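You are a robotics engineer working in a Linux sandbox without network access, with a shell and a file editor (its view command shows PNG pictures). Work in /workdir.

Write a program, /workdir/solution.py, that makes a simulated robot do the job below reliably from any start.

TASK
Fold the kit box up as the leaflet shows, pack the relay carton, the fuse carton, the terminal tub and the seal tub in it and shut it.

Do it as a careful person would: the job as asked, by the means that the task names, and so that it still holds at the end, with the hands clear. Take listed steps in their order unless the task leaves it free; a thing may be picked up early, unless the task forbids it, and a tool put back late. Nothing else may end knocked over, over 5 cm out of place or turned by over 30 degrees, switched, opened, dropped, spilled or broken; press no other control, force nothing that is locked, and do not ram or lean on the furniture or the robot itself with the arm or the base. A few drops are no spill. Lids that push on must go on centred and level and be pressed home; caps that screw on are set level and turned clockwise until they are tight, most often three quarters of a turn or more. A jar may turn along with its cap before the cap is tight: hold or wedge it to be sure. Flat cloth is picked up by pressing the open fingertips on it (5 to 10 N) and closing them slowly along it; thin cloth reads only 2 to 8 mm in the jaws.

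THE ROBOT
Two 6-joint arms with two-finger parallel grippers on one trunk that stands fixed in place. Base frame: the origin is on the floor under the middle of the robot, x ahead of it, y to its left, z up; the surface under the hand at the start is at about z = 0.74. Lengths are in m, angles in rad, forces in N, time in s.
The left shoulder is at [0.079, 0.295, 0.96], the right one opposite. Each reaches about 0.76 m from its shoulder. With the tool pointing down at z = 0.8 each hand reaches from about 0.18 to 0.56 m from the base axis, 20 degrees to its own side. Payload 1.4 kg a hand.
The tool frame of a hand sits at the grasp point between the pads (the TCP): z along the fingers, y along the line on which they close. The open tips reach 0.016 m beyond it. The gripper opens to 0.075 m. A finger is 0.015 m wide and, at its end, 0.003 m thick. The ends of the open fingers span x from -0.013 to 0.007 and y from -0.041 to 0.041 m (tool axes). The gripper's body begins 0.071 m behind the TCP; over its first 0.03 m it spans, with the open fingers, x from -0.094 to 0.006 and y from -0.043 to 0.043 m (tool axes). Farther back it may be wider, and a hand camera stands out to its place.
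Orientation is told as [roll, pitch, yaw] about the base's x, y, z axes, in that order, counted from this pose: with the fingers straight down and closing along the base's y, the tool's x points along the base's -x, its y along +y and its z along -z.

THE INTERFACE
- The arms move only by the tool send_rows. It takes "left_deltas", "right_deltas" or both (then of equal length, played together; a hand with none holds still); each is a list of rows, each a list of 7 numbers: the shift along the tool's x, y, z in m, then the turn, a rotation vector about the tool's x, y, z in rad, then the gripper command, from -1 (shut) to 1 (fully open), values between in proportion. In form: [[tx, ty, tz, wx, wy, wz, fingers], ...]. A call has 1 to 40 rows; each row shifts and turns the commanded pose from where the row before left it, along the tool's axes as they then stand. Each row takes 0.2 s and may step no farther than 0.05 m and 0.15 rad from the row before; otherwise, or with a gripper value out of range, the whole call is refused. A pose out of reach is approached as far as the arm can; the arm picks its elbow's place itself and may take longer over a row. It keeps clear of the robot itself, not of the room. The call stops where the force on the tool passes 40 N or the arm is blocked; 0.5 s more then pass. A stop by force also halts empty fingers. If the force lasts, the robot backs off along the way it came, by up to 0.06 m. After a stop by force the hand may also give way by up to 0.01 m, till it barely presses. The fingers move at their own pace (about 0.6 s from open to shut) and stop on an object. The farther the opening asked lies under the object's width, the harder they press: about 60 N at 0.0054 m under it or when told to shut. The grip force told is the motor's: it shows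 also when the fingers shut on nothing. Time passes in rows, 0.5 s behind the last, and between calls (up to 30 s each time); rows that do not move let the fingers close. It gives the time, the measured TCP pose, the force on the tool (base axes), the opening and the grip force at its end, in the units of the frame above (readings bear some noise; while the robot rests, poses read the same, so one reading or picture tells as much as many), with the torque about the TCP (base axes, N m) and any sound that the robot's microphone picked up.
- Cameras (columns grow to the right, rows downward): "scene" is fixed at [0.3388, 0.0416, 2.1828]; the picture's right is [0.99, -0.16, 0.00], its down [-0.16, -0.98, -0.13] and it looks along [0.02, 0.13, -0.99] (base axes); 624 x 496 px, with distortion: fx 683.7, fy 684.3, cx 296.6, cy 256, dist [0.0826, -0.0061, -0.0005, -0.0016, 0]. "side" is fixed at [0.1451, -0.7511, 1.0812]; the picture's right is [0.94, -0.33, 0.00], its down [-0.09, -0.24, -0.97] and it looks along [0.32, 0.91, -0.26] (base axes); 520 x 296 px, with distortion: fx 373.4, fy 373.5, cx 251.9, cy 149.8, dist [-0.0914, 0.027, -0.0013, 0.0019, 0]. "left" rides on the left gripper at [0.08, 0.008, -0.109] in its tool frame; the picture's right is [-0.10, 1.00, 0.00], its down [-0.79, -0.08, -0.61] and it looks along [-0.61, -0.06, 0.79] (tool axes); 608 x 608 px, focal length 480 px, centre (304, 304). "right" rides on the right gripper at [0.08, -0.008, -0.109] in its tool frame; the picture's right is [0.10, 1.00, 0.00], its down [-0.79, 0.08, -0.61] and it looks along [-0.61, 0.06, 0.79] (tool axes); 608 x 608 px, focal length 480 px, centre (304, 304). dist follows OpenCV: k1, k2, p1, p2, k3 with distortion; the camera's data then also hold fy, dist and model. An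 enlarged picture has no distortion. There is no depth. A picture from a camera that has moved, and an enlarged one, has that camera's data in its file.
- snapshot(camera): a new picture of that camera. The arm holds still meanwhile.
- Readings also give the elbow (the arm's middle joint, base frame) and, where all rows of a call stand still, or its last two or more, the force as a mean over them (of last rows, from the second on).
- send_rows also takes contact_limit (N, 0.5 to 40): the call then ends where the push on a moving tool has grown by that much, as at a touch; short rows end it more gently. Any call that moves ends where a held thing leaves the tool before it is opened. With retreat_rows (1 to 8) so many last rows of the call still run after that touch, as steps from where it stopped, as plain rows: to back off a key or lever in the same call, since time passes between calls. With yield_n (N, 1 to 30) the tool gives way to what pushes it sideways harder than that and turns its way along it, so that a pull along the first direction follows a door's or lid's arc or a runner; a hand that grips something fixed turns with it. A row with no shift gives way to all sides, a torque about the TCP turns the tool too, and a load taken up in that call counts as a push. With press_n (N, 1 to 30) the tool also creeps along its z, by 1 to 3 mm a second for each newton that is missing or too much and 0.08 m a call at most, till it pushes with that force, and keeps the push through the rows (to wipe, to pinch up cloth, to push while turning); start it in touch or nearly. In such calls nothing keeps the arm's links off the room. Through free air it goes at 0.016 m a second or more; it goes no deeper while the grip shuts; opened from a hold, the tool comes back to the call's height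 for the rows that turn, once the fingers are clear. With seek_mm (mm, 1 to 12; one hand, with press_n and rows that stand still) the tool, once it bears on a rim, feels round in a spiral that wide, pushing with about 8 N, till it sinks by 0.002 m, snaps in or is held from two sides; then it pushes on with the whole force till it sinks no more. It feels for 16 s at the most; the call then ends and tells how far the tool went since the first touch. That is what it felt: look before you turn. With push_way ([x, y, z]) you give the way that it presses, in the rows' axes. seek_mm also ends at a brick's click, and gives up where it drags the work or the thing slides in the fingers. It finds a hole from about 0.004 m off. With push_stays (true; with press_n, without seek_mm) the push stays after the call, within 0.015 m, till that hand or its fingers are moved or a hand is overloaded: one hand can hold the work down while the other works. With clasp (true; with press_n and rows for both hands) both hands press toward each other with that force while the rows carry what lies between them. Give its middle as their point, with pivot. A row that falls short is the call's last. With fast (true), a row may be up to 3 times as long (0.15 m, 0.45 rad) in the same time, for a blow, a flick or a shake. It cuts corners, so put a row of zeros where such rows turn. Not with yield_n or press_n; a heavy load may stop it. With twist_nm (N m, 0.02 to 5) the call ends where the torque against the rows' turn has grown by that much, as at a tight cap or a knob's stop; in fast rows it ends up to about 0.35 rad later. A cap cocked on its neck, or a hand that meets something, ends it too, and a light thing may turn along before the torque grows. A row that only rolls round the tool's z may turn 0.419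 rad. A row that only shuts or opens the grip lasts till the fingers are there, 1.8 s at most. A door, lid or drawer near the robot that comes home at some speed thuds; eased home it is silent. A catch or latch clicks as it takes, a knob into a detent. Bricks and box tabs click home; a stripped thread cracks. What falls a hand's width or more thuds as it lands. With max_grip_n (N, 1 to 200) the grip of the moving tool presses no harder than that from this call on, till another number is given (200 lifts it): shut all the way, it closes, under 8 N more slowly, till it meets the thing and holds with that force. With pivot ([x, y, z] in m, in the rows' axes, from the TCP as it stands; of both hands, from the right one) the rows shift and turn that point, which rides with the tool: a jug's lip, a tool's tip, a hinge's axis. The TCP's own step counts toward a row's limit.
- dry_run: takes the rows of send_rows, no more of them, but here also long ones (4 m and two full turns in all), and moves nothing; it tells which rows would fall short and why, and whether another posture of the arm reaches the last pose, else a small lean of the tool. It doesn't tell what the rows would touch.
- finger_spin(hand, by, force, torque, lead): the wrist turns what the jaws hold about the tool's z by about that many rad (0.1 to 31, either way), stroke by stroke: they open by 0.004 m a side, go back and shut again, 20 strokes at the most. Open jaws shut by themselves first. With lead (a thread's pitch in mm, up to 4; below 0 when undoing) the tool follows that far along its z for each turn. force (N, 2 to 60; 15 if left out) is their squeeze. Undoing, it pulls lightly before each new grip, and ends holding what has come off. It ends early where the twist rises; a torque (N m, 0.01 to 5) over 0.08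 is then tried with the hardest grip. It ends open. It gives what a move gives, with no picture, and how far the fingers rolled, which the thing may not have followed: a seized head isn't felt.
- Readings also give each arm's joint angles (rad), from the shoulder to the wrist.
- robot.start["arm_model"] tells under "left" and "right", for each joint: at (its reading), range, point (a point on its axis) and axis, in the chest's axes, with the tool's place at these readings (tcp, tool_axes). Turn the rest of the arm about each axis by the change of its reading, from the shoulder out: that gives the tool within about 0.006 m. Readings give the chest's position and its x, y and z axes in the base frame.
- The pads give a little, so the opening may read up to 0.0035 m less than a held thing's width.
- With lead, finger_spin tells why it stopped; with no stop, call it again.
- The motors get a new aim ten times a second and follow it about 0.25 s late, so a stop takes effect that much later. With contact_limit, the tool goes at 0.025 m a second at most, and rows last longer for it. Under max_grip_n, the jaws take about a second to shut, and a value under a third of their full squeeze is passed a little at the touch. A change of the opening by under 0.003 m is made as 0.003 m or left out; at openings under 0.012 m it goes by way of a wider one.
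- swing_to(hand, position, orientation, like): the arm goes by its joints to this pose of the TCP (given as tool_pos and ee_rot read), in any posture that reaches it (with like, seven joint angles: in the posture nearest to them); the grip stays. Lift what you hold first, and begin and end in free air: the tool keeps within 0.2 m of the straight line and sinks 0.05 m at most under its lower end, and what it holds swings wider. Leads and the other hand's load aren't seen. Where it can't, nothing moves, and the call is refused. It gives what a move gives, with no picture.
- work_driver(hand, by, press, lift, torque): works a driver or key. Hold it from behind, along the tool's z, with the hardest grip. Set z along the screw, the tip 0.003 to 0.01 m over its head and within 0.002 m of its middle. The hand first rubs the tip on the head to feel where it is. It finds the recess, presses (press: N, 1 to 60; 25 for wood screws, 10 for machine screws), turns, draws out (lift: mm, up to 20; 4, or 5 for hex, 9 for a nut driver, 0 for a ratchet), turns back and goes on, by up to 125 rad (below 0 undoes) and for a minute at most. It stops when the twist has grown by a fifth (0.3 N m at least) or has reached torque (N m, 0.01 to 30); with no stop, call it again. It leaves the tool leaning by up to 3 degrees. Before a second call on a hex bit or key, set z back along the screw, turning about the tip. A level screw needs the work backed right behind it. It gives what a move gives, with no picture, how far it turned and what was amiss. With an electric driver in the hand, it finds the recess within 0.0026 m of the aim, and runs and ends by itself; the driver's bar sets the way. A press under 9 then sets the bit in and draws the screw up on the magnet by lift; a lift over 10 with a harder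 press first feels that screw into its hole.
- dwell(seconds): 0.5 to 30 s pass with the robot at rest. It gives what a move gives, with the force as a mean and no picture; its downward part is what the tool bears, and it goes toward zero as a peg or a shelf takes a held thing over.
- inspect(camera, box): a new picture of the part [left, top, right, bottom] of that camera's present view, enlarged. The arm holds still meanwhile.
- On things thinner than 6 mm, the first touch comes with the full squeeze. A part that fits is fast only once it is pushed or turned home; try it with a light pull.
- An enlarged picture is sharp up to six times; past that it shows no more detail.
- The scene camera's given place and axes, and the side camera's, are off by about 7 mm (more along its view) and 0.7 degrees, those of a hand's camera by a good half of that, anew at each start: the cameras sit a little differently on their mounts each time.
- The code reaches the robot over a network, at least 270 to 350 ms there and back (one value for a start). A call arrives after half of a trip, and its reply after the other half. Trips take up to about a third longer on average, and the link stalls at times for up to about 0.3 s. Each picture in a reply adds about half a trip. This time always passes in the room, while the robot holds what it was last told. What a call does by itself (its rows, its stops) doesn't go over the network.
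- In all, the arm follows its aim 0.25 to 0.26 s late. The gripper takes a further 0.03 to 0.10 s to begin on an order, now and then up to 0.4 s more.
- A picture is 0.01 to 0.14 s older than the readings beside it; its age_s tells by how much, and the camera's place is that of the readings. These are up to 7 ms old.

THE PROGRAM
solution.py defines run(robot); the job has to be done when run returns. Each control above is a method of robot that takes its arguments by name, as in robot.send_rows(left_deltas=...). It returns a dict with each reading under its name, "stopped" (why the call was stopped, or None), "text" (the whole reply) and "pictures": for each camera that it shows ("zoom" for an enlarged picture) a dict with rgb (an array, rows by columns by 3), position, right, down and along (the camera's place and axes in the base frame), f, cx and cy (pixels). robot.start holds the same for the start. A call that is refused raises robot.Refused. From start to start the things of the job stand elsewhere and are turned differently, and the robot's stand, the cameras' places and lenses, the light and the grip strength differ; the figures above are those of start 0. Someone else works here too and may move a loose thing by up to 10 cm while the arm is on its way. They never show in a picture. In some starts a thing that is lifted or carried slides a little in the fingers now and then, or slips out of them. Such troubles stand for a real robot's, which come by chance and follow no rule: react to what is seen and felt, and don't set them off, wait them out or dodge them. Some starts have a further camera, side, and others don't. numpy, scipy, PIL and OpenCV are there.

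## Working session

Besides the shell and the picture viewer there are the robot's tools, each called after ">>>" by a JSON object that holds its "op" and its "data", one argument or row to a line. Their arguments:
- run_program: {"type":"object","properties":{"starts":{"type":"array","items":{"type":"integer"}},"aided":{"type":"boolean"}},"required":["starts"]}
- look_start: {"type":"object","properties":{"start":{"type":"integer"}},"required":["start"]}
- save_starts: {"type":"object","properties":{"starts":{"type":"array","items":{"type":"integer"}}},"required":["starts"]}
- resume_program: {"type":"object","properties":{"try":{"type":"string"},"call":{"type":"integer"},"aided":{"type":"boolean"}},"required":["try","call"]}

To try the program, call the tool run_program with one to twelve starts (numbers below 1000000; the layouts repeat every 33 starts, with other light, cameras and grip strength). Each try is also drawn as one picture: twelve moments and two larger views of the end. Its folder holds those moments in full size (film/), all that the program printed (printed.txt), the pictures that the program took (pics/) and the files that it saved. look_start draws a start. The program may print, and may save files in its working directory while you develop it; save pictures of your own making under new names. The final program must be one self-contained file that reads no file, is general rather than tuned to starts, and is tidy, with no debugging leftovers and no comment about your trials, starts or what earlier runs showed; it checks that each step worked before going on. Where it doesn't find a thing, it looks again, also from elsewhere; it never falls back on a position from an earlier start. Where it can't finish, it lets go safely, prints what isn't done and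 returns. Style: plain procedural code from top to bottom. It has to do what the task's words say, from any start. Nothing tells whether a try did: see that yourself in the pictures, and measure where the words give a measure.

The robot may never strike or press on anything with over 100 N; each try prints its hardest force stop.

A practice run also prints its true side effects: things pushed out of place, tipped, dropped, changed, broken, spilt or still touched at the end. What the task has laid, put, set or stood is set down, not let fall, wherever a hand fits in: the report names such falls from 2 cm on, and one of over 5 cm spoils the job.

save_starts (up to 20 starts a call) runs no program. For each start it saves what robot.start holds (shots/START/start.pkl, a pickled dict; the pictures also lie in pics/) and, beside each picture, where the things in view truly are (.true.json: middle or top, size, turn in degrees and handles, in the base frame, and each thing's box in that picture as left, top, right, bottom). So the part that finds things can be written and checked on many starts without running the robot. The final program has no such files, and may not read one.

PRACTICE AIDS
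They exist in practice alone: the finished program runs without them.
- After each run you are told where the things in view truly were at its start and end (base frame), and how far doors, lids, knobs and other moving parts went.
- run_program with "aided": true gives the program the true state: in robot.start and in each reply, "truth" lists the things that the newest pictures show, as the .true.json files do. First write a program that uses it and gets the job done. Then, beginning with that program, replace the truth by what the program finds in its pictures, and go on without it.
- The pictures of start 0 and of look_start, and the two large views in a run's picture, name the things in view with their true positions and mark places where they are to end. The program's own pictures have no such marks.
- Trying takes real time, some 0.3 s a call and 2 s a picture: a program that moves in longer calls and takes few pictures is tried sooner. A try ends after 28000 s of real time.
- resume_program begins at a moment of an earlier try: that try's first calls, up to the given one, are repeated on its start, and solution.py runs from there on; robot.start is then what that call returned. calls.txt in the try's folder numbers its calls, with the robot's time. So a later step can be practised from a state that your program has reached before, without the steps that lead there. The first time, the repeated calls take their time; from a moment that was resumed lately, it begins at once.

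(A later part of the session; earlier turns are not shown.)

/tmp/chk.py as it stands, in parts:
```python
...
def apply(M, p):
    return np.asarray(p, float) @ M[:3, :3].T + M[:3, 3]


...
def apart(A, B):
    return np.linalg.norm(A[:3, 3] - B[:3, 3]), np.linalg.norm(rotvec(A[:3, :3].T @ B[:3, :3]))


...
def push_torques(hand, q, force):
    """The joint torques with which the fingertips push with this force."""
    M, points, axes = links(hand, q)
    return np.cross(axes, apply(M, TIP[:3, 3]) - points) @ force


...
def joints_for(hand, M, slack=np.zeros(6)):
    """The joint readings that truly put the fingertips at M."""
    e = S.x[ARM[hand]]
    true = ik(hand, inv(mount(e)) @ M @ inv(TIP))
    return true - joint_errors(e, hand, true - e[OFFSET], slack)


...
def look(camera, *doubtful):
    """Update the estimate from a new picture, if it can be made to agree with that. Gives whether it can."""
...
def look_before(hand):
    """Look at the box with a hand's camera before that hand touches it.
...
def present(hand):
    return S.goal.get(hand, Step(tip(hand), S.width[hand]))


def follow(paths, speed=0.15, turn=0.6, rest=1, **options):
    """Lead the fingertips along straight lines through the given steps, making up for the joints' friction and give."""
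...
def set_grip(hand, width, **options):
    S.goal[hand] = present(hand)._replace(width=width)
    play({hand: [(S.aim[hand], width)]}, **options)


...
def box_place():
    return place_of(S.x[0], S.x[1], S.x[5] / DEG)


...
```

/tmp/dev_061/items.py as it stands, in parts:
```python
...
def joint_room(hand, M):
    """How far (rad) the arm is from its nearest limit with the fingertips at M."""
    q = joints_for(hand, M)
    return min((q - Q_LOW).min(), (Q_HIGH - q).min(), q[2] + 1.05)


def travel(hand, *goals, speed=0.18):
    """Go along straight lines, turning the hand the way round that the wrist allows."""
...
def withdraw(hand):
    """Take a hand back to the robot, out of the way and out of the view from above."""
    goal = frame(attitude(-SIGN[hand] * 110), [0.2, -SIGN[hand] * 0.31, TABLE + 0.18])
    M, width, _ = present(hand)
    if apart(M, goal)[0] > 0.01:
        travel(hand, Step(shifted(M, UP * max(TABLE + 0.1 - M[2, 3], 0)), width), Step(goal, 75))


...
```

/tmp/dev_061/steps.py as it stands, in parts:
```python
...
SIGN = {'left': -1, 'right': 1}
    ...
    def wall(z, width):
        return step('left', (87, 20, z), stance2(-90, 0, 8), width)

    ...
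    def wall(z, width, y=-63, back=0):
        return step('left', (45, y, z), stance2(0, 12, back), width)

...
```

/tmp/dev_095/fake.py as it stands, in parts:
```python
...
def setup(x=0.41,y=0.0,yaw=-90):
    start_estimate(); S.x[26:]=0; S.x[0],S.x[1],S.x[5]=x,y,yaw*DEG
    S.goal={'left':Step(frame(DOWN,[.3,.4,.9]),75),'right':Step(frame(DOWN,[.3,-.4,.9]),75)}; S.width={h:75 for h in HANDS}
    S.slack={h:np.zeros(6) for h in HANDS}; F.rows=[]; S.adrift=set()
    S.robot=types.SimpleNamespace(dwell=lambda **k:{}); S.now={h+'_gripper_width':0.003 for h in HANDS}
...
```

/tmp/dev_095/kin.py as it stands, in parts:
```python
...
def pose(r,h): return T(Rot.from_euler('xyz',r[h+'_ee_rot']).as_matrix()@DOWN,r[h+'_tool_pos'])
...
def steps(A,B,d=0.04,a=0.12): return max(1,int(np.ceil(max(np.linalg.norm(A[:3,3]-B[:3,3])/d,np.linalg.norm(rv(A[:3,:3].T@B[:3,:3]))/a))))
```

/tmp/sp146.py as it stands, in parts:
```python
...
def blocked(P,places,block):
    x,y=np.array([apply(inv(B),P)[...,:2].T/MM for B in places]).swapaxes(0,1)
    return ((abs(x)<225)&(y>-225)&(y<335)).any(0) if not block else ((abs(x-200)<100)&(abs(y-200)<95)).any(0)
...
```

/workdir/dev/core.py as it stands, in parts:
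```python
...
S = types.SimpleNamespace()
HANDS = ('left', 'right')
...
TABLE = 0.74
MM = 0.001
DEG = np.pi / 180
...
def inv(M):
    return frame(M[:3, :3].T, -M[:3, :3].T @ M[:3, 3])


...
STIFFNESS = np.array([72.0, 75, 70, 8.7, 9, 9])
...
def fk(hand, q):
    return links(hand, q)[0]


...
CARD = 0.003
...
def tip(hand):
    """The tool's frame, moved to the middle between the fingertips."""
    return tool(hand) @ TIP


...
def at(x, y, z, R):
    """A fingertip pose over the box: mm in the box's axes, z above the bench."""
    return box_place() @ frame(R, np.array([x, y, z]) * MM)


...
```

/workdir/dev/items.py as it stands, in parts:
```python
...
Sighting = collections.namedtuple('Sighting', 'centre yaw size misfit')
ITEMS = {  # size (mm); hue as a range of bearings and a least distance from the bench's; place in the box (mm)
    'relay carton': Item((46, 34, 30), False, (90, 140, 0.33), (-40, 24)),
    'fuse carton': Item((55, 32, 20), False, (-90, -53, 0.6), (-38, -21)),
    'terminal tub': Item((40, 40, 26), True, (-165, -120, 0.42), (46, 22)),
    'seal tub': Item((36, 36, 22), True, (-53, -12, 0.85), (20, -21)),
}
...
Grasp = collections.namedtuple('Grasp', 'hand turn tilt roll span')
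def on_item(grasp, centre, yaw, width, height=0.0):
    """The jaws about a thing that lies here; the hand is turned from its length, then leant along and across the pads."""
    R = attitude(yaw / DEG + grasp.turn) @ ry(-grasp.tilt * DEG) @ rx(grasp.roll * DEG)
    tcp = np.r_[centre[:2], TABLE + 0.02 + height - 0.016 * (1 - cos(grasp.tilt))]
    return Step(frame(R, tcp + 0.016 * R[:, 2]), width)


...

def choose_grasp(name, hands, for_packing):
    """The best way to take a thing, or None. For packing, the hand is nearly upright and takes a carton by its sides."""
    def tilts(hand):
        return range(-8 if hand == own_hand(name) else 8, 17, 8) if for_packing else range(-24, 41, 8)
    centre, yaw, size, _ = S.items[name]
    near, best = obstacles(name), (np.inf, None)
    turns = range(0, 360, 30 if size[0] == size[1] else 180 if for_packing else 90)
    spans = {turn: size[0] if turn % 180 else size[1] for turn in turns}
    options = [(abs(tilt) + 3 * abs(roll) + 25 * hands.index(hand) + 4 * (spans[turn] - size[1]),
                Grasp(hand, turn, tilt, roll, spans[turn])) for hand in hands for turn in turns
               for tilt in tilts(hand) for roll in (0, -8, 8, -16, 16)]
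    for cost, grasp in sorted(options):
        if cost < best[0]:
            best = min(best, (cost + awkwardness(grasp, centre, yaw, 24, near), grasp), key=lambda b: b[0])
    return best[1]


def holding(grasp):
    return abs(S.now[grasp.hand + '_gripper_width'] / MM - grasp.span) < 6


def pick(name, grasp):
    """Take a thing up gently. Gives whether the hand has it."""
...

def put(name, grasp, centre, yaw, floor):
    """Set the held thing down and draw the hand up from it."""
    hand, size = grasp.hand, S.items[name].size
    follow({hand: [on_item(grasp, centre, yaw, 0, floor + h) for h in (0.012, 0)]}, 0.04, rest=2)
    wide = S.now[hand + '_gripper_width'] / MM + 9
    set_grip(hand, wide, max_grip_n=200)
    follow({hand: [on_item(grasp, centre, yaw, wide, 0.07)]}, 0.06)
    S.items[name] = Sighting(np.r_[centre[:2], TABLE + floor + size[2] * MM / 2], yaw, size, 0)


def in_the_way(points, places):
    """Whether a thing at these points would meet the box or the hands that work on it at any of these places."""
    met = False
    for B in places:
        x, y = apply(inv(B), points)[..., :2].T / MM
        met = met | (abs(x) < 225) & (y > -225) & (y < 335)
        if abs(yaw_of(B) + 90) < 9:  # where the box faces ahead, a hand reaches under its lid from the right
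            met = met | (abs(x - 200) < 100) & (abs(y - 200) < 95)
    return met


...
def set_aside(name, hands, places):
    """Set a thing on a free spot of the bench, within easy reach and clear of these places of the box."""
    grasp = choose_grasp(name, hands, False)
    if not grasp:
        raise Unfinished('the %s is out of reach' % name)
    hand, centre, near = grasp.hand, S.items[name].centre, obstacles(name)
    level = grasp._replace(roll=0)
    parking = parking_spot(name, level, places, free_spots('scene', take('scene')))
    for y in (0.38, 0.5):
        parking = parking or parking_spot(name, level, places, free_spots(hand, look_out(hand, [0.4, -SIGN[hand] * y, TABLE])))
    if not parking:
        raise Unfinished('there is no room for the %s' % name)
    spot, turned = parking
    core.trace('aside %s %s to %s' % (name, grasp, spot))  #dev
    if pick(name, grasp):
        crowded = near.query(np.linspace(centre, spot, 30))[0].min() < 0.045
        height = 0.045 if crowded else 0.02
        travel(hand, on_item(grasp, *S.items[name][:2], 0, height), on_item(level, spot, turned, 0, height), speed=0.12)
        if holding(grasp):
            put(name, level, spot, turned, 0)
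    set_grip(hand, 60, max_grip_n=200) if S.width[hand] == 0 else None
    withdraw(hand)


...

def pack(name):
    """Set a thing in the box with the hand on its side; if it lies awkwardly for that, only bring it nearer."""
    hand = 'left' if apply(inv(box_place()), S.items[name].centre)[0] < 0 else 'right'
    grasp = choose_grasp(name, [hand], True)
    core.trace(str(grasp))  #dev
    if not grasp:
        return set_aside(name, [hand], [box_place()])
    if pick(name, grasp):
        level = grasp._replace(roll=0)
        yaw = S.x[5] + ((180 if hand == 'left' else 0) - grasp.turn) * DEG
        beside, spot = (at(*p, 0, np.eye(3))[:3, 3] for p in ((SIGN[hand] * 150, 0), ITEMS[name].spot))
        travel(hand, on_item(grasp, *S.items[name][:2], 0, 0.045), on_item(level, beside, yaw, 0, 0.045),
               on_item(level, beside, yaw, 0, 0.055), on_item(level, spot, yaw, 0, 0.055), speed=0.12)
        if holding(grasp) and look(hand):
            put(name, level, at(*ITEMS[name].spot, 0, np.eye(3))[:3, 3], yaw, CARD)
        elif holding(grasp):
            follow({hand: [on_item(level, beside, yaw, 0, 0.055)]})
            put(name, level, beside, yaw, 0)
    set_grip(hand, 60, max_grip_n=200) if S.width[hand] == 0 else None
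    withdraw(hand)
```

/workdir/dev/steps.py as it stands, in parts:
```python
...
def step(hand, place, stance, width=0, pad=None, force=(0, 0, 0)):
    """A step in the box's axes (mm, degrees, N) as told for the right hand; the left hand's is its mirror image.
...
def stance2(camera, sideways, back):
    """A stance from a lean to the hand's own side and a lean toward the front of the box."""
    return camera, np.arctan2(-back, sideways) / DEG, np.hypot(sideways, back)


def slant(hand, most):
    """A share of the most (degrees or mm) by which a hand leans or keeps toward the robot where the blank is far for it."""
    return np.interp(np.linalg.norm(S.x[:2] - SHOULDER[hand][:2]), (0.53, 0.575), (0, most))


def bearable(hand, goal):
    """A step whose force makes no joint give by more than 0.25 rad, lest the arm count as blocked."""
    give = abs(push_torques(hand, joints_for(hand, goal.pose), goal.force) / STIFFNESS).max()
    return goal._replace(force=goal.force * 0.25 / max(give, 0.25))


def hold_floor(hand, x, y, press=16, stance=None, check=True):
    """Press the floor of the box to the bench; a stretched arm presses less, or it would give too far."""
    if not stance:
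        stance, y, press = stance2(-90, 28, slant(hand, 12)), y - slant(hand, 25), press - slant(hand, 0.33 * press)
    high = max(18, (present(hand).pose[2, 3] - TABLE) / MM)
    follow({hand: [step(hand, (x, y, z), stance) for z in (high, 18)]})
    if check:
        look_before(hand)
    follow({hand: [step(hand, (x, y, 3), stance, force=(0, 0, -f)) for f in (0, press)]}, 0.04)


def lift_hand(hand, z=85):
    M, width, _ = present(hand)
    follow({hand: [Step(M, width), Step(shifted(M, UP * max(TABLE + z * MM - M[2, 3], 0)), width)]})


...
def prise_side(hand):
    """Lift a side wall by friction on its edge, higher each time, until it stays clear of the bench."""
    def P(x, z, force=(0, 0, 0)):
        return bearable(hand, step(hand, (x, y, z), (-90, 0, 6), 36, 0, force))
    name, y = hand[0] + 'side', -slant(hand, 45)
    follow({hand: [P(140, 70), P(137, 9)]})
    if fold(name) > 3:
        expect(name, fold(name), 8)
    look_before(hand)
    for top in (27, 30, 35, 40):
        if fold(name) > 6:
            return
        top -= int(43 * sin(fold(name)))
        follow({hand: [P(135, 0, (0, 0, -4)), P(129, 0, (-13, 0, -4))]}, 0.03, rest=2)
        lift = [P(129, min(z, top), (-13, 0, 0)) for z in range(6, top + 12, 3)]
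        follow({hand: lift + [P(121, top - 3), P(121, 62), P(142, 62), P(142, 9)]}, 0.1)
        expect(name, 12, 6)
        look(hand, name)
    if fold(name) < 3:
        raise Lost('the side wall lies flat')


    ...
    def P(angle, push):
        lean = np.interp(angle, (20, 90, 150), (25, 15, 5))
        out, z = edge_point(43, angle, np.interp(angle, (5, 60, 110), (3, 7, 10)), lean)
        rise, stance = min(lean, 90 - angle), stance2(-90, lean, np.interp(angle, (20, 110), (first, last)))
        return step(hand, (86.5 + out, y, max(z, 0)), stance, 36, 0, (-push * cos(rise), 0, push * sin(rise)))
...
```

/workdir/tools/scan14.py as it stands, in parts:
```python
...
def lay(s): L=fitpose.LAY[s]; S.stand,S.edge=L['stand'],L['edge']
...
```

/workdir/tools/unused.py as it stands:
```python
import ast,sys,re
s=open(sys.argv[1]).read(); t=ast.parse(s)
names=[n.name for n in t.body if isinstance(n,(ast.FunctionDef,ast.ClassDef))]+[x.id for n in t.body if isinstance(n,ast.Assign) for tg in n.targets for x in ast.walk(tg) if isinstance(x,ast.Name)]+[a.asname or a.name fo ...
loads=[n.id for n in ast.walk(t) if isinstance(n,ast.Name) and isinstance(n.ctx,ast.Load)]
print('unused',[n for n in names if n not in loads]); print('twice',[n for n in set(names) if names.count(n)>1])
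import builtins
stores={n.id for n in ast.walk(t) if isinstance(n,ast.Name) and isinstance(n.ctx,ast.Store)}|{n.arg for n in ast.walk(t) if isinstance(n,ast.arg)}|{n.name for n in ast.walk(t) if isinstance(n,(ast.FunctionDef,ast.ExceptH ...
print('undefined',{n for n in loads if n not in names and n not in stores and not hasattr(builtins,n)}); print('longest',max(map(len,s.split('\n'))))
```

```bash
cd /workdir; cat /tmp/p15.py | head -60; cat dev/fake.py | head -90; cat tools/sum.sh
```

```text
import sys; sys.path.insert(0,'/workdir/dev'); sys.path.insert(0,'/workdir/tools')
from scan14 import *
np.set_printoptions(precision=3,suppress=True,linewidth=190)
def t(tag,h,st):
    q=ik(h,st.pose@inv(TIP)); g=push_torques(h,q,st.force)/STIFFNESS; W=hand_points(st.pose,st.width); C=hand_points(fk(h,q+g)@TIP,st.width)
    b=lambda W:1000*np.hypot(np.maximum(W[:,0]-0.16,0),np.maximum(W[:,2]-0.87,0)).min()
    print(tag,'q3 %.2f'%q[2],'stand %.0f'%(1000*stand_gaps(W).min()),'body %.0f cmd %.0f'%(b(W),b(C)),np.array(apart(fk(h,q),fk(h,q+g))))
for pl,f in (((0.368,-0.212,-93.5),15),((0.405,-0.195,-112),12),((0.415,-0.2,-112),12)):
  setup(*pl); lay(14); print(pl)
  for x,y in ((34,0),(34,-25),(40,-30)):
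    for back in (0,6,12,18): t('hold x%d y%d back%d'%(x,y,back),'left',step('left',(x,y,3),stance2(-90,28,back),0,None,(0,0,-f)))
setup(0.368,-0.212,-93.5); lay(14)
for y in (-20,-35,-45):
    for back in (14,18,23,28):
        t(' end y%d back%d'%(y,back),'left',step('left',(50,y,20),stance2(-90,5,back),36,0,(-4.5,0,-7.8)))
        t('   110 y%d back%d'%(y,back),'left',step('left',(76,y,33),stance2(-90,12,back),36,0,(-2.8,0,-1)))
"""offline rehearsal: replaces follow/look by geometric checks"""
import sys,core,clash
from core import *
np.set_printoptions(precision=0,suppress=True,linewidth=190)
F=types.SimpleNamespace(rows=[],verbose=True,gaps=True,ignore=set())
def setup(x=0.41,y=0.0,yaw=-90):
    start_estimate(); S.x[26:]=0; S.x[0],S.x[1],S.x[5]=x,y,yaw*DEG
    S.goal={'left':Step(frame(DOWN,[.3,.4,.9]),75),'right':Step(frame(DOWN,[.3,-.4,.9]),75)}; S.width={h:75 for h in HANDS}
    S.slack={h:np.zeros(6) for h in HANDS}; F.rows=[]; S.adrift=set()
    S.robot=types.SimpleNamespace(dwell=lambda **k:{}); S.now={h+'_gripper_width':0.003 for h in HANDS}
def card_gap(A,N,skip=(),r=None):
    r=np.where(np.isin(N,('fore','wrist','nose')),0.032,0)
    Fr=panel_frames(box_pose(),S.x[FOLDS]); best=(9,'','')
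    for i,o in enumerate(OUTLINES):
        if NAMES[i] in skip or (abs(Fr[i][2,2])>0.999 and apply(Fr[i],[*o[0],0])[2]<TABLE+.005): continue
        L=apply(inv(Fr[i]),A); k=np.nonzero((abs(L[:,2])<0.05)&(L[:,:2]>o.min(0)-.05).all(1)&(L[:,:2]<o.max(0)+.05).all(1))[0]
        if not len(k): continue
        L=L[k]; d=np.where(within(o,L[:,:2]),abs(L[:,2]),cKDTree(RIM_POINT[RIM_PANEL==i]).query(L)[0])-CARD/2-r[k]; j=d.argmin(); best=min(best,(d[j],N[k[j]],NAMES[i]))
    return best
def follow(paths,speed=0,turn=0,rest=1,**o):
    n=max(map(len,paths.values())); jm=(9,);gp=(9,);mx=(9,);mz=(9,);cg=(9,'','',0)
    for k in range(n):
        new={h:p[min(k,len(p)-1)] for h,p in paths.items()}
        far=max(apart(S.goal[h].pose,v.pose)[0] for h,v in new.items())
        for s in ((0.33,.66,1) if far>0.04 else (1,)):
            M={h:between(S.goal[h].pose,new[h].pose,s) if h in new else S.goal[h].pose for h in HANDS}; q={h:ik(h,M[h]@inv(TIP)) for h in HANDS}
            W={h:S.goal[h].width+s*(new[h].width-S.goal[h].width) if h in new else S.goal[h].width for h in HANDS}
            for h in new:
                bad=apart(fk(h,q[h]),M[h]@inv(TIP))[0]; qq=q[h]+push_torques(h,q[h],new[h].force)/STIFFNESS
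                m=np.minimum(qq-Q_LOW,Q_HIGH-qq); m[2]=min(m[2],qq[2]+1.33-0.25); jm=min(jm,(m.min()-bad*10,h[0]+str(m.argmin()+1),k))
                if F.gaps:
                    A,N,r=clash.arm(h,q[h],W[h]); i=(A[:,0]-r+9*(A[:,2]-r>0.885)).argmin(); mx=min(mx,(A[i,0]-r[i],N[i]))
                    i=(A[:,2]+9*(N=='finger')).argmin(); mz=min(mz,(A[i,2]-TABLE,N[i]))
                    cg=min(cg,(*card_gap(A,N,F.ignore),k))
            if F.gaps:
                gp=min(gp,(*clash.gap(q['left'],W['left'],q['right'],W['right']),k))
                f={h:S.goal[h].force+s*(new.get(h,S.goal[h]).force-S.goal[h].force) for h in HANDS}
                if max(np.linalg.norm(v) for v in f.values())>1:
                    c={h:q[h]+push_torques(h,q[h],f[h])/STIFFNESS for h in HANDS}; g=clash.gap(c['left'],W['left'],c['right'],W['right']); gp=min(gp,(g[0],'CMD '+g[1],g[2],k))
        for h in new: S.goal[h]=new[h]
    name=sys._getframe(1).f_code.co_name; F.rows.append((name,jm,gp,mx,mz,cg))
    if F.verbose: line(name+' '+'+'.join(h[0] for h in paths),jm,gp,mx,mz,cg)
def line(name,jm,gp,mx,mz,cg):
    print('%-14s j %.2f %s@%d'%(name,*jm),*(['gap %.0f %s/%s@%d'%(gp[0]*1000,*gp[1:]),'x %.0f %s'%(mx[0]*1000,mx[1]),'z %.0f %s'%(mz[0]*1000,mz[1]),'card %.0f %s/%s@%d'%(cg[0]*1000,*cg[1:]) if cg[0]<0.03 else ''] if F.gaps else []))
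def summary():
    out={}
    for name,*r in F.rows: out[name]=[min(a,b) for a,b in zip(r,out.get(name,r))]
    for name,r in out.items(): line(name,*r)
def folds(**k):
    for n,a in k.items(): expect(n,a,1)
def ears(): folds(rside=72,lside=72,rfe=82,lfe=82,rbe=82,lbe=82)
def tray(): folds(rside=90,lside=90,rfe=90,lfe=90,rbe=82,lbe=82,front=90,top=90,inner=90)
core.follow=follow; core.look=lambda *a,**k:True; core.settle=lambda *a,**k:0; core.tip=lambda h:S.goal[h].pose; core.note=lambda r:None
def set_grip(h,w,**k): S.goal[h]=S.goal[h]._replace(width=w)
core.set_grip=set_grip
core.trace=lambda t:None; core.look_before=lambda h:None
import steps
from steps import *
def clear(h,st,skip=()):
    q=ik(h,st.pose@inv(TIP)); A,N,r=clash.arm(h,q,st.width); return card_gap(A,N,skip)
def jm(h,st):
    M=st.pose@inv(TIP); q=ik(h,M); m=np.minimum(q-Q_LOW,Q_HIGH-q); m[2]=min(m[2],q[2]+1.33-0.25); return m.min()-10*apart(fk(h,q),M)[0],m.argmin()+1
def low(h,st):
    q=ik(h,st.pose@inv(TIP)); A,N,r=clash.arm(h,q,st.width); return (A[:,2]+9*(N=='finger')).min()-TABLE,(A[:,0]-r+9*(A[:,2]-r>0.885)).min()
core.report=lambda *a:None
steps.reached=lambda h:(inv(at(0,0,0,np.eye(3)))@S.goal[h].pose)[:3,3]/MM*[SIGN[h],1,1]
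def ph_sides():
    for h in ('right','left'): raise_side(h); stand_by('left'); stand_by('right')
    for h in HANDS: turn_ears(h); stand_by('left'); stand_by('right')
def ph_front():
    folds(rside=87,lside=87,rfe=88,lfe=88,rbe=88,lbe=88); stand_by('right'); stand_by('left'); F.rows=[]
    hold_floor('right',33,14,18,stance2(-45,33,-6)); prise_front('left'); roll_front('left'); lock_front('left')
def ph_raise(): tray(); stand_by('right'); stand_by('left'); F.rows=[]; raise_lid(box_place())
def ph_wings():
    tray(); folds(back=48,lid=20); S.goal['left']=step('left',(32,-12,3),stance2(20,26,14)); S.goal['right']=step('right',(170,100,100),stance2(-90,52,12)); fold_wings_and_flap()
def ph_shut():
    tray(); folds(back=43,lid=18,rwing=92,lwing=92,flap=70); stand_by('right'); stand_by('left'); F.rows=[]; shut_lid()
PH=dict(sides=ph_sides,front=ph_front,rais=ph_raise,wings=ph_wings,shut=ph_shut)
#!/bin/bash
# sum.sh runprefix : retries, stops and failed looks
for d in /workdir/runs/$1*; do echo "== ${d##*_} $(grep -E "BEGIN|LOST|UNFIN|carry [0-9]" $d/log.txt | sed -E 's/ +\|.*//; s/ \[\(.*//; s/BEGIN //; s/raising the /R/; s/turning the /T/; s/ wall//; s/ ears in//; s/\[[0-9]+\] //; s/ of /\//; s/rolling the front/roll/; s/moving the box/mv/; s/folding the wings and the flap/W/; s/shutting the lid/shut/; s/carry /c/' | tr '\n' ' ')"; grep STOPPED $d/log.txt | grep -v "left the tool" | cut -c1-100; grep "look.*False" $d/log.txt | cut -c1-110; grep -c "out of reach" $d/log.txt | grep -v '^0' | sed 's/^/short:/'; done
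```

```bash
cd /workdir; cat > /tmp/p16.py <<'E'
import sys; sys.path.insert(0,'/workdir/dev'); sys.path.insert(0,'/workdir/tools')
from scan14 import *
np.set_printoptions(precision=3,suppress=True,linewidth=190)
def t(h,st):
    q=ik(h,st.pose@inv(TIP)); g=push_torques(h,q,st.force)/STIFFNESS
    d,a=apart(fk(h,q),fk(h,q+g)); return '%.2f/%.3f(%.2f)'%(a,d,q[2])
for pl in ((0.437,-0.025,-92),(0.4,-0.07,-98),(0.385,-0.12,-101),(0.375,-0.16,-105),(0.365,-0.212,-94),(0.405,-0.195,-112),(0.435,-0.16,-97),(0.435,-0.21,-93),(0.385,0,-92),(0.34,-0.12,-95),(0.32,-0.18,-95),(0.365,-0.143,-93)):
  setup(*pl); lay(14); out=[]
  for h in HANDS:
    out.append(t(h,step(h,(34,-slant(h,25),3),stance2(-90,28,slant(h,12)),0,None,(0,0,-20))))
    out.append(t(h,step(h,(129,-slant(h,45),10),(-90,0,6),36,0,(-13,0,-4))))
  out.append('roll '+t('right',step('right',(16,8,3),BESIDE_ROLL,0,None,(0,0,-22))))
  out.append('lid '+t('left',step('left',(34,-12,3),stance2(20,26,14),0,None,(0,0,-18))))
  print(pl,*out)
E
python /tmp/p16.py; grep -h "STOPPED" runs/101_start179/log.txt | grep -v "left the tool" | cut -c1-200
```

```text
(0.437, -0.025, -92) 0.29/0.102(-0.22) 0.28/0.080(-0.30) 0.27/0.093(-0.03) 0.28/0.076(-0.10) roll 0.27/0.101(-0.22) lid 0.41/0.130(0.36)
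(0.4, -0.07, -98) 0.29/0.104(-0.24) 0.28/0.080(-0.32) 0.26/0.080(0.33) 0.28/0.073(0.28) roll 0.26/0.086(0.18) lid 0.41/0.131(0.34)
(0.385, -0.12, -101) 0.31/0.114(-0.40) 0.29/0.084(-0.51) 0.24/0.069(0.49) 0.27/0.067(0.43) roll 0.24/0.074(0.35) lid 0.42/0.137(0.19)
(0.375, -0.16, -105) 0.36/0.128(-0.29) 0.29/0.084(-0.55) 0.23/0.062(0.59) 0.27/0.063(0.54) roll 0.23/0.067(0.46) lid 0.43/0.143(0.03)
(0.365, -0.212, -94) 0.47/0.160(-0.18) 0.35/0.094(-0.49) 0.19/0.052(0.45) 0.26/0.061(0.44) roll 0.19/0.055(0.35) lid 0.43/0.149(-0.22)
(0.405, -0.195, -112) 0.39/0.142(-0.60) 0.27/0.086(-1.33) 0.24/0.066(0.52) 0.27/0.065(0.47) roll 0.23/0.071(0.39) lid 0.44/0.154(-0.32)
(0.435, -0.16, -97) 0.42/0.149(-0.30) 0.30/0.087(-0.69) 0.22/0.070(0.16) 0.25/0.067(0.12) roll 0.21/0.076(0.02) lid 0.44/0.151(-0.20)
(0.435, -0.21, -93) 0.47/0.167(-0.55) 0.32/0.090(-1.24) 0.19/0.065(0.06) 0.26/0.069(0.05) roll 0.19/0.070(-0.06) lid 0.45/0.160(-0.52)
(0.385, 0, -92) 0.27/0.087(0.15) 0.28/0.075(0.09) 0.28/0.090(0.22) 0.29/0.078(0.15) roll 0.29/0.098(0.05) lid 0.39/0.119(0.64)
(0.34, -0.12, -95) 0.34/0.113(-0.03) 0.32/0.087(-0.12) 0.22/0.059(0.62) 0.26/0.061(0.58) roll 0.22/0.063(0.50) lid 0.40/0.130(0.34)
(0.32, -0.18, -95) 0.40/0.135(-0.07) 0.35/0.094(-0.23) 0.20/0.047(0.70) 0.25/0.055(0.68) roll 0.20/0.050(0.60) lid 0.41/0.137(0.11)
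(0.365, -0.143, -93) 0.37/0.126(-0.15) 0.33/0.090(-0.29) 0.21/0.058(0.47) 0.25/0.060(0.44) roll 0.21/0.062(0.36) lid 0.41/0.137(0.16)
[406] STOPPED stopped in row 8 (left hand): the arm was blocked (hand on something outside); the commanded pose is now the measured one
[526] STOPPED stopped in row 8 (left hand): the arm was blocked (hand on something outside); the commanded pose is now the measured one
[542] STOPPED stopped in row 8 (left hand): the arm was blocked (hand on something outside); the commanded pose is now the measured one
```

```bash
cd /workdir; cat > /tmp/p17.py <<'E'
import sys; sys.path.insert(0,'/workdir/dev'); sys.path.insert(0,'/workdir/tools')
from scan14 import *
import items
np.set_printoptions(precision=3,suppress=True,linewidth=190)
for pl in ((0.437,-0.025,-92),(0.385,-0.12,-101),(0.375,-0.16,-105),(0.365,-0.212,-94)):
  setup(*pl); lay(14); print(pl,[(bearable(h,step(h,(129,-slant(h,45),z),(-90,0,6),36,0,(-13,0,0))).force.round(1),round(slant(h,1),2)) for h in HANDS for z in (10,)])
for pl in ((0.385,0,-92),(0.365,-0.1,-94),(0.365,-0.143,-93),(0.365,-0.16,-93)):
  setup(*pl); print(pl)
  for n,it in items.ITEMS.items():
    for h in HANDS:
      o=[]
      for tilt in (-8,0,8,16,24):
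        g=items.Grasp(h,0,tilt,0,34); yaw=S.x[5]+(180 if h=='left' else 0)*DEG; sp=at(*it.spot,0,np.eye(3))[:3,3]
        o.append(min(joint_room(h,items.on_item(g,sp,yaw,0,z).pose) for z in (0,0.055)))
      print('  ',n,h,np.round(o,2))
E
python /tmp/p17.py
```

```text
(0.437, -0.025, -92) [(array([ -0.5, -13. ,   0. ]), np.float64(0.0)), (array([ 0.5, 13. ,  0. ]), np.float64(0.0))]
(0.385, -0.12, -101) [(array([ -2.5, -12.8,   0. ]), np.float64(0.02)), (array([ 2.5, 12.8,  0. ]), np.float64(0.0))]
(0.375, -0.16, -105) [(array([ -3.4, -12.6,   0. ]), np.float64(0.61)), (array([ 3.4, 12.5,  0. ]), np.float64(0.0))]
(0.365, -0.212, -94) [(array([ -0.8, -11.7,   0. ]), np.float64(1.0)), (array([ 0.9, 12.4,  0. ]), np.float64(0.0))]
(0.385, 0, -92)
   relay carton left [0.35 0.5  0.64 0.78 0.9 ]
   relay carton right [-0.28  0.03  0.41  0.65  0.84]
   fuse carton left [0.46 0.61 0.75 0.88 1.01]
   fuse carton right [0.12 0.39 0.6  0.79 0.98]
   terminal tub left [-0.28  0.03  0.39  0.63  0.81]
   terminal tub right [0.36 0.52 0.67 0.82 0.95]
   seal tub left [0.27 0.47 0.64 0.81 0.98]
   seal tub right [0.39 0.56 0.72 0.88 1.04]
(0.365, -0.1, -94)
   relay carton left [-0.28 -0.02  0.38  0.61  0.8 ]
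   relay carton right [0.43 0.59 0.73 0.87 1.01]
   fuse carton left [0.07 0.37 0.58 0.77 0.95]
   fuse carton right [0.53 0.67 0.82 0.96 1.  ]
   terminal tub left [-0.28 -0.28 -0.28 -0.28  0.26]
   terminal tub right [0.62 0.73 0.83 0.92 0.97]
   seal tub left [-0.28 -0.28  0.16  0.5   0.74]
   seal tub right [0.65 0.77 0.88 0.94 0.85]
(0.365, -0.143, -93)
   relay carton left [-0.28 -0.28 -0.28  0.29  0.57]
   relay carton right [0.54 0.66 0.78 0.89 1.  ]
   fuse carton left [-0.28 -0.28  0.31  0.6   0.81]
   fuse carton right [0.62 0.74 0.86 0.98 0.89]
   terminal tub left [-0.28 -0.28 -0.28 -0.28 -0.28]
   terminal tub right [0.69 0.77 0.84 0.87 0.82]
   seal tub left [-0.28 -0.28 -0.28 -0.03  0.43]
   seal tub right [0.72 0.81 0.9  0.85 0.78]
(0.365, -0.16, -93)
   relay carton left [-0.28 -0.28 -0.28  0.08  0.45]
   relay carton right [0.57 0.68 0.79 0.9  1.  ]
   fuse carton left [-0.28 -0.28  0.09  0.47  0.71]
   fuse carton right [0.65 0.76 0.87 0.95 0.86]
   terminal tub left [-0.28 -0.28 -0.28 -0.28 -0.28]
   terminal tub right [0.71 0.78 0.85 0.82 0.77]
   seal tub left [-0.28 -0.28 -0.28 -0.28  0.25]
   seal tub right [0.74 0.83 0.89 0.82 0.76]
```

```bash
cd /workdir; python - <<'E'
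import re
p='dev/steps.py'; s=open(p).read()
a=s.index('def bearable'); b=s.index('def lift_hand')
s=s[:a]+'''def bearable(hand, goal):
    """A step with no more force than the soft arm takes up in 0.12 m, lest it count as blocked."""
    q = joints_for(hand, goal.pose)
    give = apart(fk(hand, q), fk(hand, q + push_torques(hand, q, goal.force) / STIFFNESS))[0]
    return goal._replace(force=goal.force * 0.12 / max(give, 0.12))


def hold_floor(hand, x, y, press=16, stance=None, check=True):
    """Press the floor of the box to the bench."""
    if not stance:
        stance, y = stance2(-90, 28, slant(hand, 12)), y - slant(hand, 25)
    high = max(18, (present(hand).pose[2, 3] - TABLE) / MM)
    follow({hand: [step(hand, (x, y, z), stance) for z in (high, 18)]})
    if check:
        look_before(hand)
    follow({hand: [bearable(hand, step(hand, (x, y, 3), stance, force=(0, 0, -f))) for f in (0, press)]}, 0.04)


'''+s[b:]
s=s.replace('''        return bearable(hand, step(hand, (x, y, z), (-90, 0, 6), 36, 0, force))
    name, y = hand[0] + 'side', -slant(hand, 45)
''','''        return step(hand, (x, y, z), (-90, 0, 6), 36, 0, force)
    name, y, push = hand[0] + 'side', -slant(hand, 45), 13 - slant(hand, 1.3)
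''').replace("P(129, 0, (-13, 0, -4))","P(129, 0, (-push, 0, -4))").replace("P(129, min(z, top), (-13, 0, 0))","P(129, min(z, top), (-push, 0, 0))")
open(p,'w').write(s)

p='dev/items.py'; s=open(p).read()
s=s.replace('''def choose_grasp(name, hands, for_packing):''','''def in_box(name, grasp, aside=0):
    """The grasp, the centre and the turn with which a thing is set in the box, this far (mm) toward the nearer long wall."""
    x, y = ITEMS[name].spot
    yaw = S.x[5] + ((180 if grasp.hand == 'left' else 0) - grasp.turn) * DEG
    return grasp._replace(roll=0), at(x, y + np.sign(y) * aside, 0, np.eye(3))[:3, 3], yaw


def choose_grasp(name, hands, for_packing):''')
s=s.replace('''    for cost, grasp in sorted(options):
        if cost < best[0]:
''','''    for cost, grasp in sorted(options):
        if for_packing and cost < best[0]:
            cost += 200 * max(0.3 - joint_room(grasp.hand, on_item(*in_box(name, grasp), 0, 0.055).pose), 0)
        if cost < best[0]:
''')
a=s.index('def put('); b=s.index('def in_the_way')
s=s[:a]+'''def lower(grasp, centre, yaw, floor=0.0):
    """Lower the held thing onto a spot. Gives whether it gets down, rather than onto something else."""
    follow({grasp.hand: [on_item(grasp, centre, yaw, 0, floor + h) for h in (0.012, 0)]}, 0.04, rest=2)
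    return (tip(grasp.hand) - present(grasp.hand).pose)[2, 3] < 0.014


def let_go(name, grasp, centre, yaw, floor=0.0):
    """Open the jaws a little and draw them up from the thing."""
    hand, size = grasp.hand, S.items[name].size
    wide = S.now[hand + '_gripper_width'] / MM + 9
    set_grip(hand, wide, max_grip_n=200)
    follow({hand: [on_item(grasp, centre, yaw, wide, 0.07)]}, 0.06)
    S.items[name] = Sighting(np.r_[centre[:2], TABLE + floor + size[2] * MM / 2], yaw, size, 0)


'''+s[b:]
s=s.replace('''            put(name, level, spot, turned, 0)
''','''            lower(level, spot, turned)
            let_go(name, level, spot, turned)
''')
a=s.index('def pack(')
s=s[:a]+'''def set_in_box(name, grasp):
    """Carry the held thing into the box; where it cannot be set down there, set it down beside the box."""
    hand, (level, spot, yaw) = grasp.hand, in_box(name, grasp)
    beside = at(SIGN[hand] * 150, 0, 0, np.eye(3))[:3, 3]
    travel(hand, on_item(grasp, *S.items[name][:2], 0, 0.045), on_item(level, beside, yaw, 0, 0.045),
           on_item(level, beside, yaw, 0, 0.055), on_item(level, spot, yaw, 0, 0.055), speed=0.12)
    for aside in (0, 6, 11) if holding(grasp) and look(hand) else ():
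        if lower(*in_box(name, grasp, aside), CARD):
            return let_go(name, *in_box(name, grasp, aside), CARD)
        follow({hand: [on_item(*in_box(name, grasp, aside), 0, 0.055)]}, 0.06)
    if holding(grasp):
        follow({hand: [on_item(level, beside, yaw, 0, 0.055)]})
        lower(level, beside, yaw)
        let_go(name, level, beside, yaw)


def pack(name):
    """Set a thing in the box with the hand on its side; if it lies awkwardly for that, only bring it nearer."""
    hand = 'left' if apply(inv(box_place()), S.items[name].centre)[0] < 0 else 'right'
    grasp = choose_grasp(name, [hand], True)
    core.trace(str(grasp))  #dev
    if not grasp:
        return set_aside(name, [hand], [box_place()])
    if pick(name, grasp):
        set_in_box(name, grasp)
    set_grip(hand, 60, max_grip_n=200) if S.width[hand] == 0 else None
    withdraw(hand)
'''
open(p,'w').write(s)
E
grep -n "put(" dev/*.py; grep -n "'put'" dev/*.py; sed -n 1,120p dev/dbg.py | cut -c1-240
```

```text
"""development wrapper: logging, overlays, checkpoints"""
import pickle,os,time,json,sys
import core
from core import *
np.set_printoptions(precision=1,suppress=True,linewidth=190)
TRUE={'rside':'right side','lside':'left side','rfe':'right front ear','lfe':'left front ear','rbe':'right back ear','lbe':'left back ear','front':'front wall','top':'wall top','inner':'inner wall','back':'back wall','lid':'lid','rwing':'ri
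D=types.SimpleNamespace(strict=False,n=0,truth={},seen={},f=None,t0=time.time())
def log(*a):
    if D.f is None: D.f=open('log.txt','a')
    print('[%d]'%D.n,*a,file=D.f); D.f.flush()
class Wrap:
    def __init__(s,r): s.r=r; s.start=r.start; s.Refused=r.Refused; s.see(r.start)
    def see(s,r):
        D.seen={t['name']:t for t in r.get('truth',[])} or D.seen; D.truth.update(D.seen)
    def __getattr__(s,k):
        def f(**kw):
            D.n+=1
            r=getattr(s.r,k)(**kw); s.see(r)
            if r.get('stopped'): log('STOPPED',r['stopped'])
            ex=[l for l in r['text'].split('\n') if not l.startswith(('clock','stops so far','stopped in row','left_','right_','chest','left joints','right joints'))]
            if ex and k not in('inspect','snapshot','dry_run'): log('TEXT',str(ex)[:220])
            if k=='send_rows' and 'out of reach' in r['text'] and D.strict: raise SystemExit('short')
            return r
        return f
def tang(): return {n:D.seen['kit box '+m]['now'] for n,m in TRUE.items() if 'kit box '+m in D.seen}
def tbox():
    b=D.truth.get('kit box'); return (b['centre'],b['yaw'],b['tilt']) if b else None
def inbox(h): return inv(at(0,0,0,np.eye(3)))@tip(h)
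def show(tag='',hands=HANDS):
    log(tag,*['%s %s F%s'%(h[0],inbox(h)[:3,3]*1000,np.array(S.now[h+'_wrist_force'])) for h in hands],' '.join('%s=%.0f'%kv for kv in tang().items() if abs(kv[1])>=1),tbox())
def overlay(camera,p,x=None,k=1,edges=True):
    x=S.x if x is None else x
    im=p['rgb'][:,:,::-1].copy(); C=camera_pose(camera,p,x); F=panel_frames(box_pose(x),x[FOLDS])
    if k!=1: im=cv2.resize(im,None,fx=k,fy=k,interpolation=cv2.INTER_CUBIC)
    for i,o in enumerate(OUTLINES):
        P=apply(F[i],np.c_[o,np.zeros(len(o))])
        if ((P-C[:3,3])@C[:3,2]).min()>0.01: cv2.polylines(im,[np.round(((project(p,C,P)+0.5)*k-0.5)*16).astype(np.int32)],True,(0,255,255),1,cv2.LINE_AA,4)
    if edges:
        for u in card_edges(camera,p,C)[0]: im[int((u[1]+.5)*k),int((u[0]+.5)*k)]=(255,0,255)
    for h in HANDS:
        for s in(-1,1):
            u=project(p,C,apply(tip(h),[0.0055,s*(S.now[h+'_gripper_width']/2+.001),0])); cv2.circle(im,tuple(int(v) for v in np.clip((u+.5)*k,-999,9999)),2,(0,0,255),-1)
    return im
def state(): return {k:v for k,v in vars(S).items() if k!='robot'}
core.checkpoint=lambda n:save(n)
_absorb=core.absorb; _look=core.look; _take=core.take; _close=core.take_close
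def keep(f):
    def g(*a): D.pic=f(*a); D.before=pickle.dumps({k:v for k,v in state().items() if k not in('scene','now','spots')}); return D.pic
    return g
core.take=take=keep(_take); core.take_close=take_close=keep(_close)
def look_(camera,*a):
    os.makedirs('ov',exist_ok=True); t0={h:inbox(h)[:3,3] for h in HANDS}; t=time.process_time(); S.last_fit=(0,0,0)
    ok=_look(camera,*a); ta=tang(); p=D.pic; t=time.process_time()-t
    st=pickle.loads(D.before); st['now']={k:v for k,v in S.now.items() if k!='pictures'}
    pickle.dump((camera,p,a,{},st,dict(D.seen)),open('ov/%03d.pkl'%D.n,'wb'))
    log('look',camera,ok,'fit %.2f n%d r%.0f'%S.last_fit,'c%.0f'%contradiction(S.x,*evidence(camera,p)),*[(inbox(h)[:3,3]-t0[h])*1000 for h in HANDS if h==camera],'box',S.x[:2]*1000,'%.1f'%(S.x[5]/DEG),tboxs()," ".join('%s=%.0f/%s'%(n,fold(
    cv2.imwrite('ov/%03d.jpg'%D.n,overlay(camera,p)); return ok
core.look=look=look_
_note=core.note
def note_(r):
    _note(r)
    if 'left_tool_pos' in r:
        with open('lag.pkl','ab') as f: pickle.dump((D.n,dict(S.aim),dict(S.q),{k:v for k,v in r.items() if k.startswith(('left_','right_','clock'))}),f)
core.note=note=note_
def save(name):
    pickle.dump((D.n,state(),D.truth),open('ck_%s.pkl'%name,'wb')); log('CHECKPOINT',name,'call',D.n,'clock',S.now['clock'],'real %.0f'%(time.time()-D.t0))
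def load(robot,path):
    D.n,st,D.truth=pickle.load(open(path,'rb')); S.adrift=set(HANDS); S.vain_spot=frame(); vars(S).update(st); S.robot=Wrap(robot)
    if 'grip' in st and 'width' not in st:
        S.width={h:(g+1)*37.5 for h,g in S.grip.items()}; S.goal={h:Step(M,S.width[h],st.get('push',{}).get(h,np.zeros(3))) for h,M in S.goal.items()}
def use_truth(doubt=1.0):
    for n,a in tang().items(): expect(n,a,doubt)
def lean_of(h):
    z=-inbox(h)[:3,2]; return np.array([np.arctan2(z[0],z[2]),np.arctan2(z[1],z[2])])/DEG
def status(hands=HANDS):
    B=inv(at(0,0,0,np.eye(3)))
    return ' '.join('%s%s e%s F%s w%.0f'%(h[0].upper(),inbox(h)[:3,3]*1000,(inbox(h)[:3,3]-(B@S.goal[h].pose)[:3,3])*1000 if h in S.goal else '',(rz(S.x[5]).T@np.array(S.now[h+'_wrist_force'])).round().astype(int),S.now[h+'_gripper_width']*
def tboxs():
    b=tbox(); return '(%.0f %.0f %.0f y%.0f t%.0f)'%(*(np.array(b[0])*1000),b[1],b[2]) if b else ''
_follow=core.follow
def follow_(paths,*a,**kw):
    r=_follow(paths,*a,**kw); log(sys._getframe(1).f_code.co_name,status(paths)); return r
core.follow=follow=follow_
def peek(tag=''):
    p=take_close(apply(box_pose(),[0,0.03,0.03]),0.2); cv2.imwrite('peek%03d.jpg'%D.n,p['rgb'][:,:,::-1]); log('peek',tag,status([]))

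core.trace=lambda tag: log(tag,status([]),'t%.0f real %.0f'%(S.now['clock'],time.time()-D.t0))
def stepwise(mod,snap=None):
    """run every step of a follow as its own call, for finer logs"""
    def f(paths,*a,**kw):
        n=max(map(len,paths.values())); name=sys._getframe(1).f_code.co_name
        for k in range(n):
            r=_follow({h:[p[min(k,len(p)-1)]] for h,p in paths.items()},*a,**kw); log(name,k,status(paths))
        if snap: cv2.imwrite('side%03d.jpg'%D.n,take(snap)['rgb'][:,:,::-1])
        return r
    mod.follow=f
def report(name,f):
    t=D.truth.get(name)
    log('ITEM',name,None if f is None else '%s y%.0f %s m%.1f'%(f.centre*1000,f.yaw/DEG,f.size,f.misfit),'true',t and (t['centre'],t['yaw'],t['tilt']))
core.report=report

_settle=core.settle
def settle_(hands,*a,**kw):
    r=_settle(hands,*a,**kw); log('settle',status(hands)); return r
core.settle=settle=settle_
def load_ov(robot,run,n):
    """state as it was just before look n of a run; resume at call n"""
    import glob
    load(robot,sorted(glob.glob('/workdir/runs/%s/ck_*.pkl'%run))[0])
    camera,p,a,_,st,seen=pickle.load(open('/workdir/runs/%s/ov/%03d.pkl'%(run,n),'rb'))
    vars(S).update(st); D.n=n; D.seen=seen; D.truth.update(seen)
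def load_lag(robot,run,ck,n):
    """estimator from an earlier checkpoint, commanded poses as they were at call n"""
    load(robot,'/workdir/runs/%s/ck_%s.pkl'%(run,ck)); f=open('/workdir/runs/%s/lag.pkl'%run,'rb')
    while True:
        k,aim,q,r=pickle.load(f)
        if k>n: break
        last=aim,q,r
    S.aim,S.q,r=last; S.now=dict(S.now,**r); S.goal={}; S.adrift=set(); D.n=n
    S.width={h:(0 if r[h+'_gripper_width']<0.003 else r[h+'_gripper_width']*1000) for h in HANDS}
```

```bash
cd /workdir; python - <<'E'
p='dev/items.py'; s=open(p).read()
old=s[s.index("    for aside in (0, 6, 11) if holding"):s.index("    if holding(grasp):\n        follow({hand: [on_item(level, beside")]
new='''    seen = holding(grasp) and look(hand)
    for target in (in_box(name, grasp, aside) for aside in (0, 6, 11)):
        if seen and holding(grasp):
            if lower(*target, CARD):
                return let_go(name, *target, CARD)
            follow({hand: [on_item(*target, 0, 0.055)]}, 0.06)
'''
s=s.replace(old,new); open(p,'w').write(s)
E
sed -n '/^def set_in_box/,$p' dev/items.py; python tools/build.py /tmp/sol_try.py && python tools/unused.py /tmp/sol_try.py; python -c "
import sys; sys.path.insert(0,'dev'); import go"; cp -r dev /tmp/dev_102; cat solution.py
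```

```text
def set_in_box(name, grasp):
    """Carry the held thing into the box; where it cannot be set down there, set it down beside the box."""
    hand, (level, spot, yaw) = grasp.hand, in_box(name, grasp)
    beside = at(SIGN[hand] * 150, 0, 0, np.eye(3))[:3, 3]
    travel(hand, on_item(grasp, *S.items[name][:2], 0, 0.045), on_item(level, beside, yaw, 0, 0.045),
           on_item(level, beside, yaw, 0, 0.055), on_item(level, spot, yaw, 0, 0.055), speed=0.12)
    seen = holding(grasp) and look(hand)
    for target in (in_box(name, grasp, aside) for aside in (0, 6, 11)):
        if seen and holding(grasp):
            if lower(*target, CARD):
                return let_go(name, *target, CARD)
            follow({hand: [on_item(*target, 0, 0.055)]}, 0.06)
    if holding(grasp):
        follow({hand: [on_item(level, beside, yaw, 0, 0.055)]})
        lower(level, beside, yaw)
        let_go(name, level, beside, yaw)


def pack(name):
    """Set a thing in the box with the hand on its side; if it lies awkwardly for that, only bring it nearer."""
    hand = 'left' if apply(inv(box_place()), S.items[name].centre)[0] < 0 else 'right'
    grasp = choose_grasp(name, [hand], True)
    core.trace(str(grasp))  #dev
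    if not grasp:
        return set_aside(name, [hand], [box_place()])
    if pick(name, grasp):
        set_in_box(name, grasp)
    set_grip(hand, 60, max_grip_n=200) if S.width[hand] == 0 else None
    withdraw(hand)
2236 lines
unused ['run']
twice []
undefined set()
longest 140
import sys; sys.path.insert(0,'/workdir/dev')
from go import *
def run(robot): go(robot)
```

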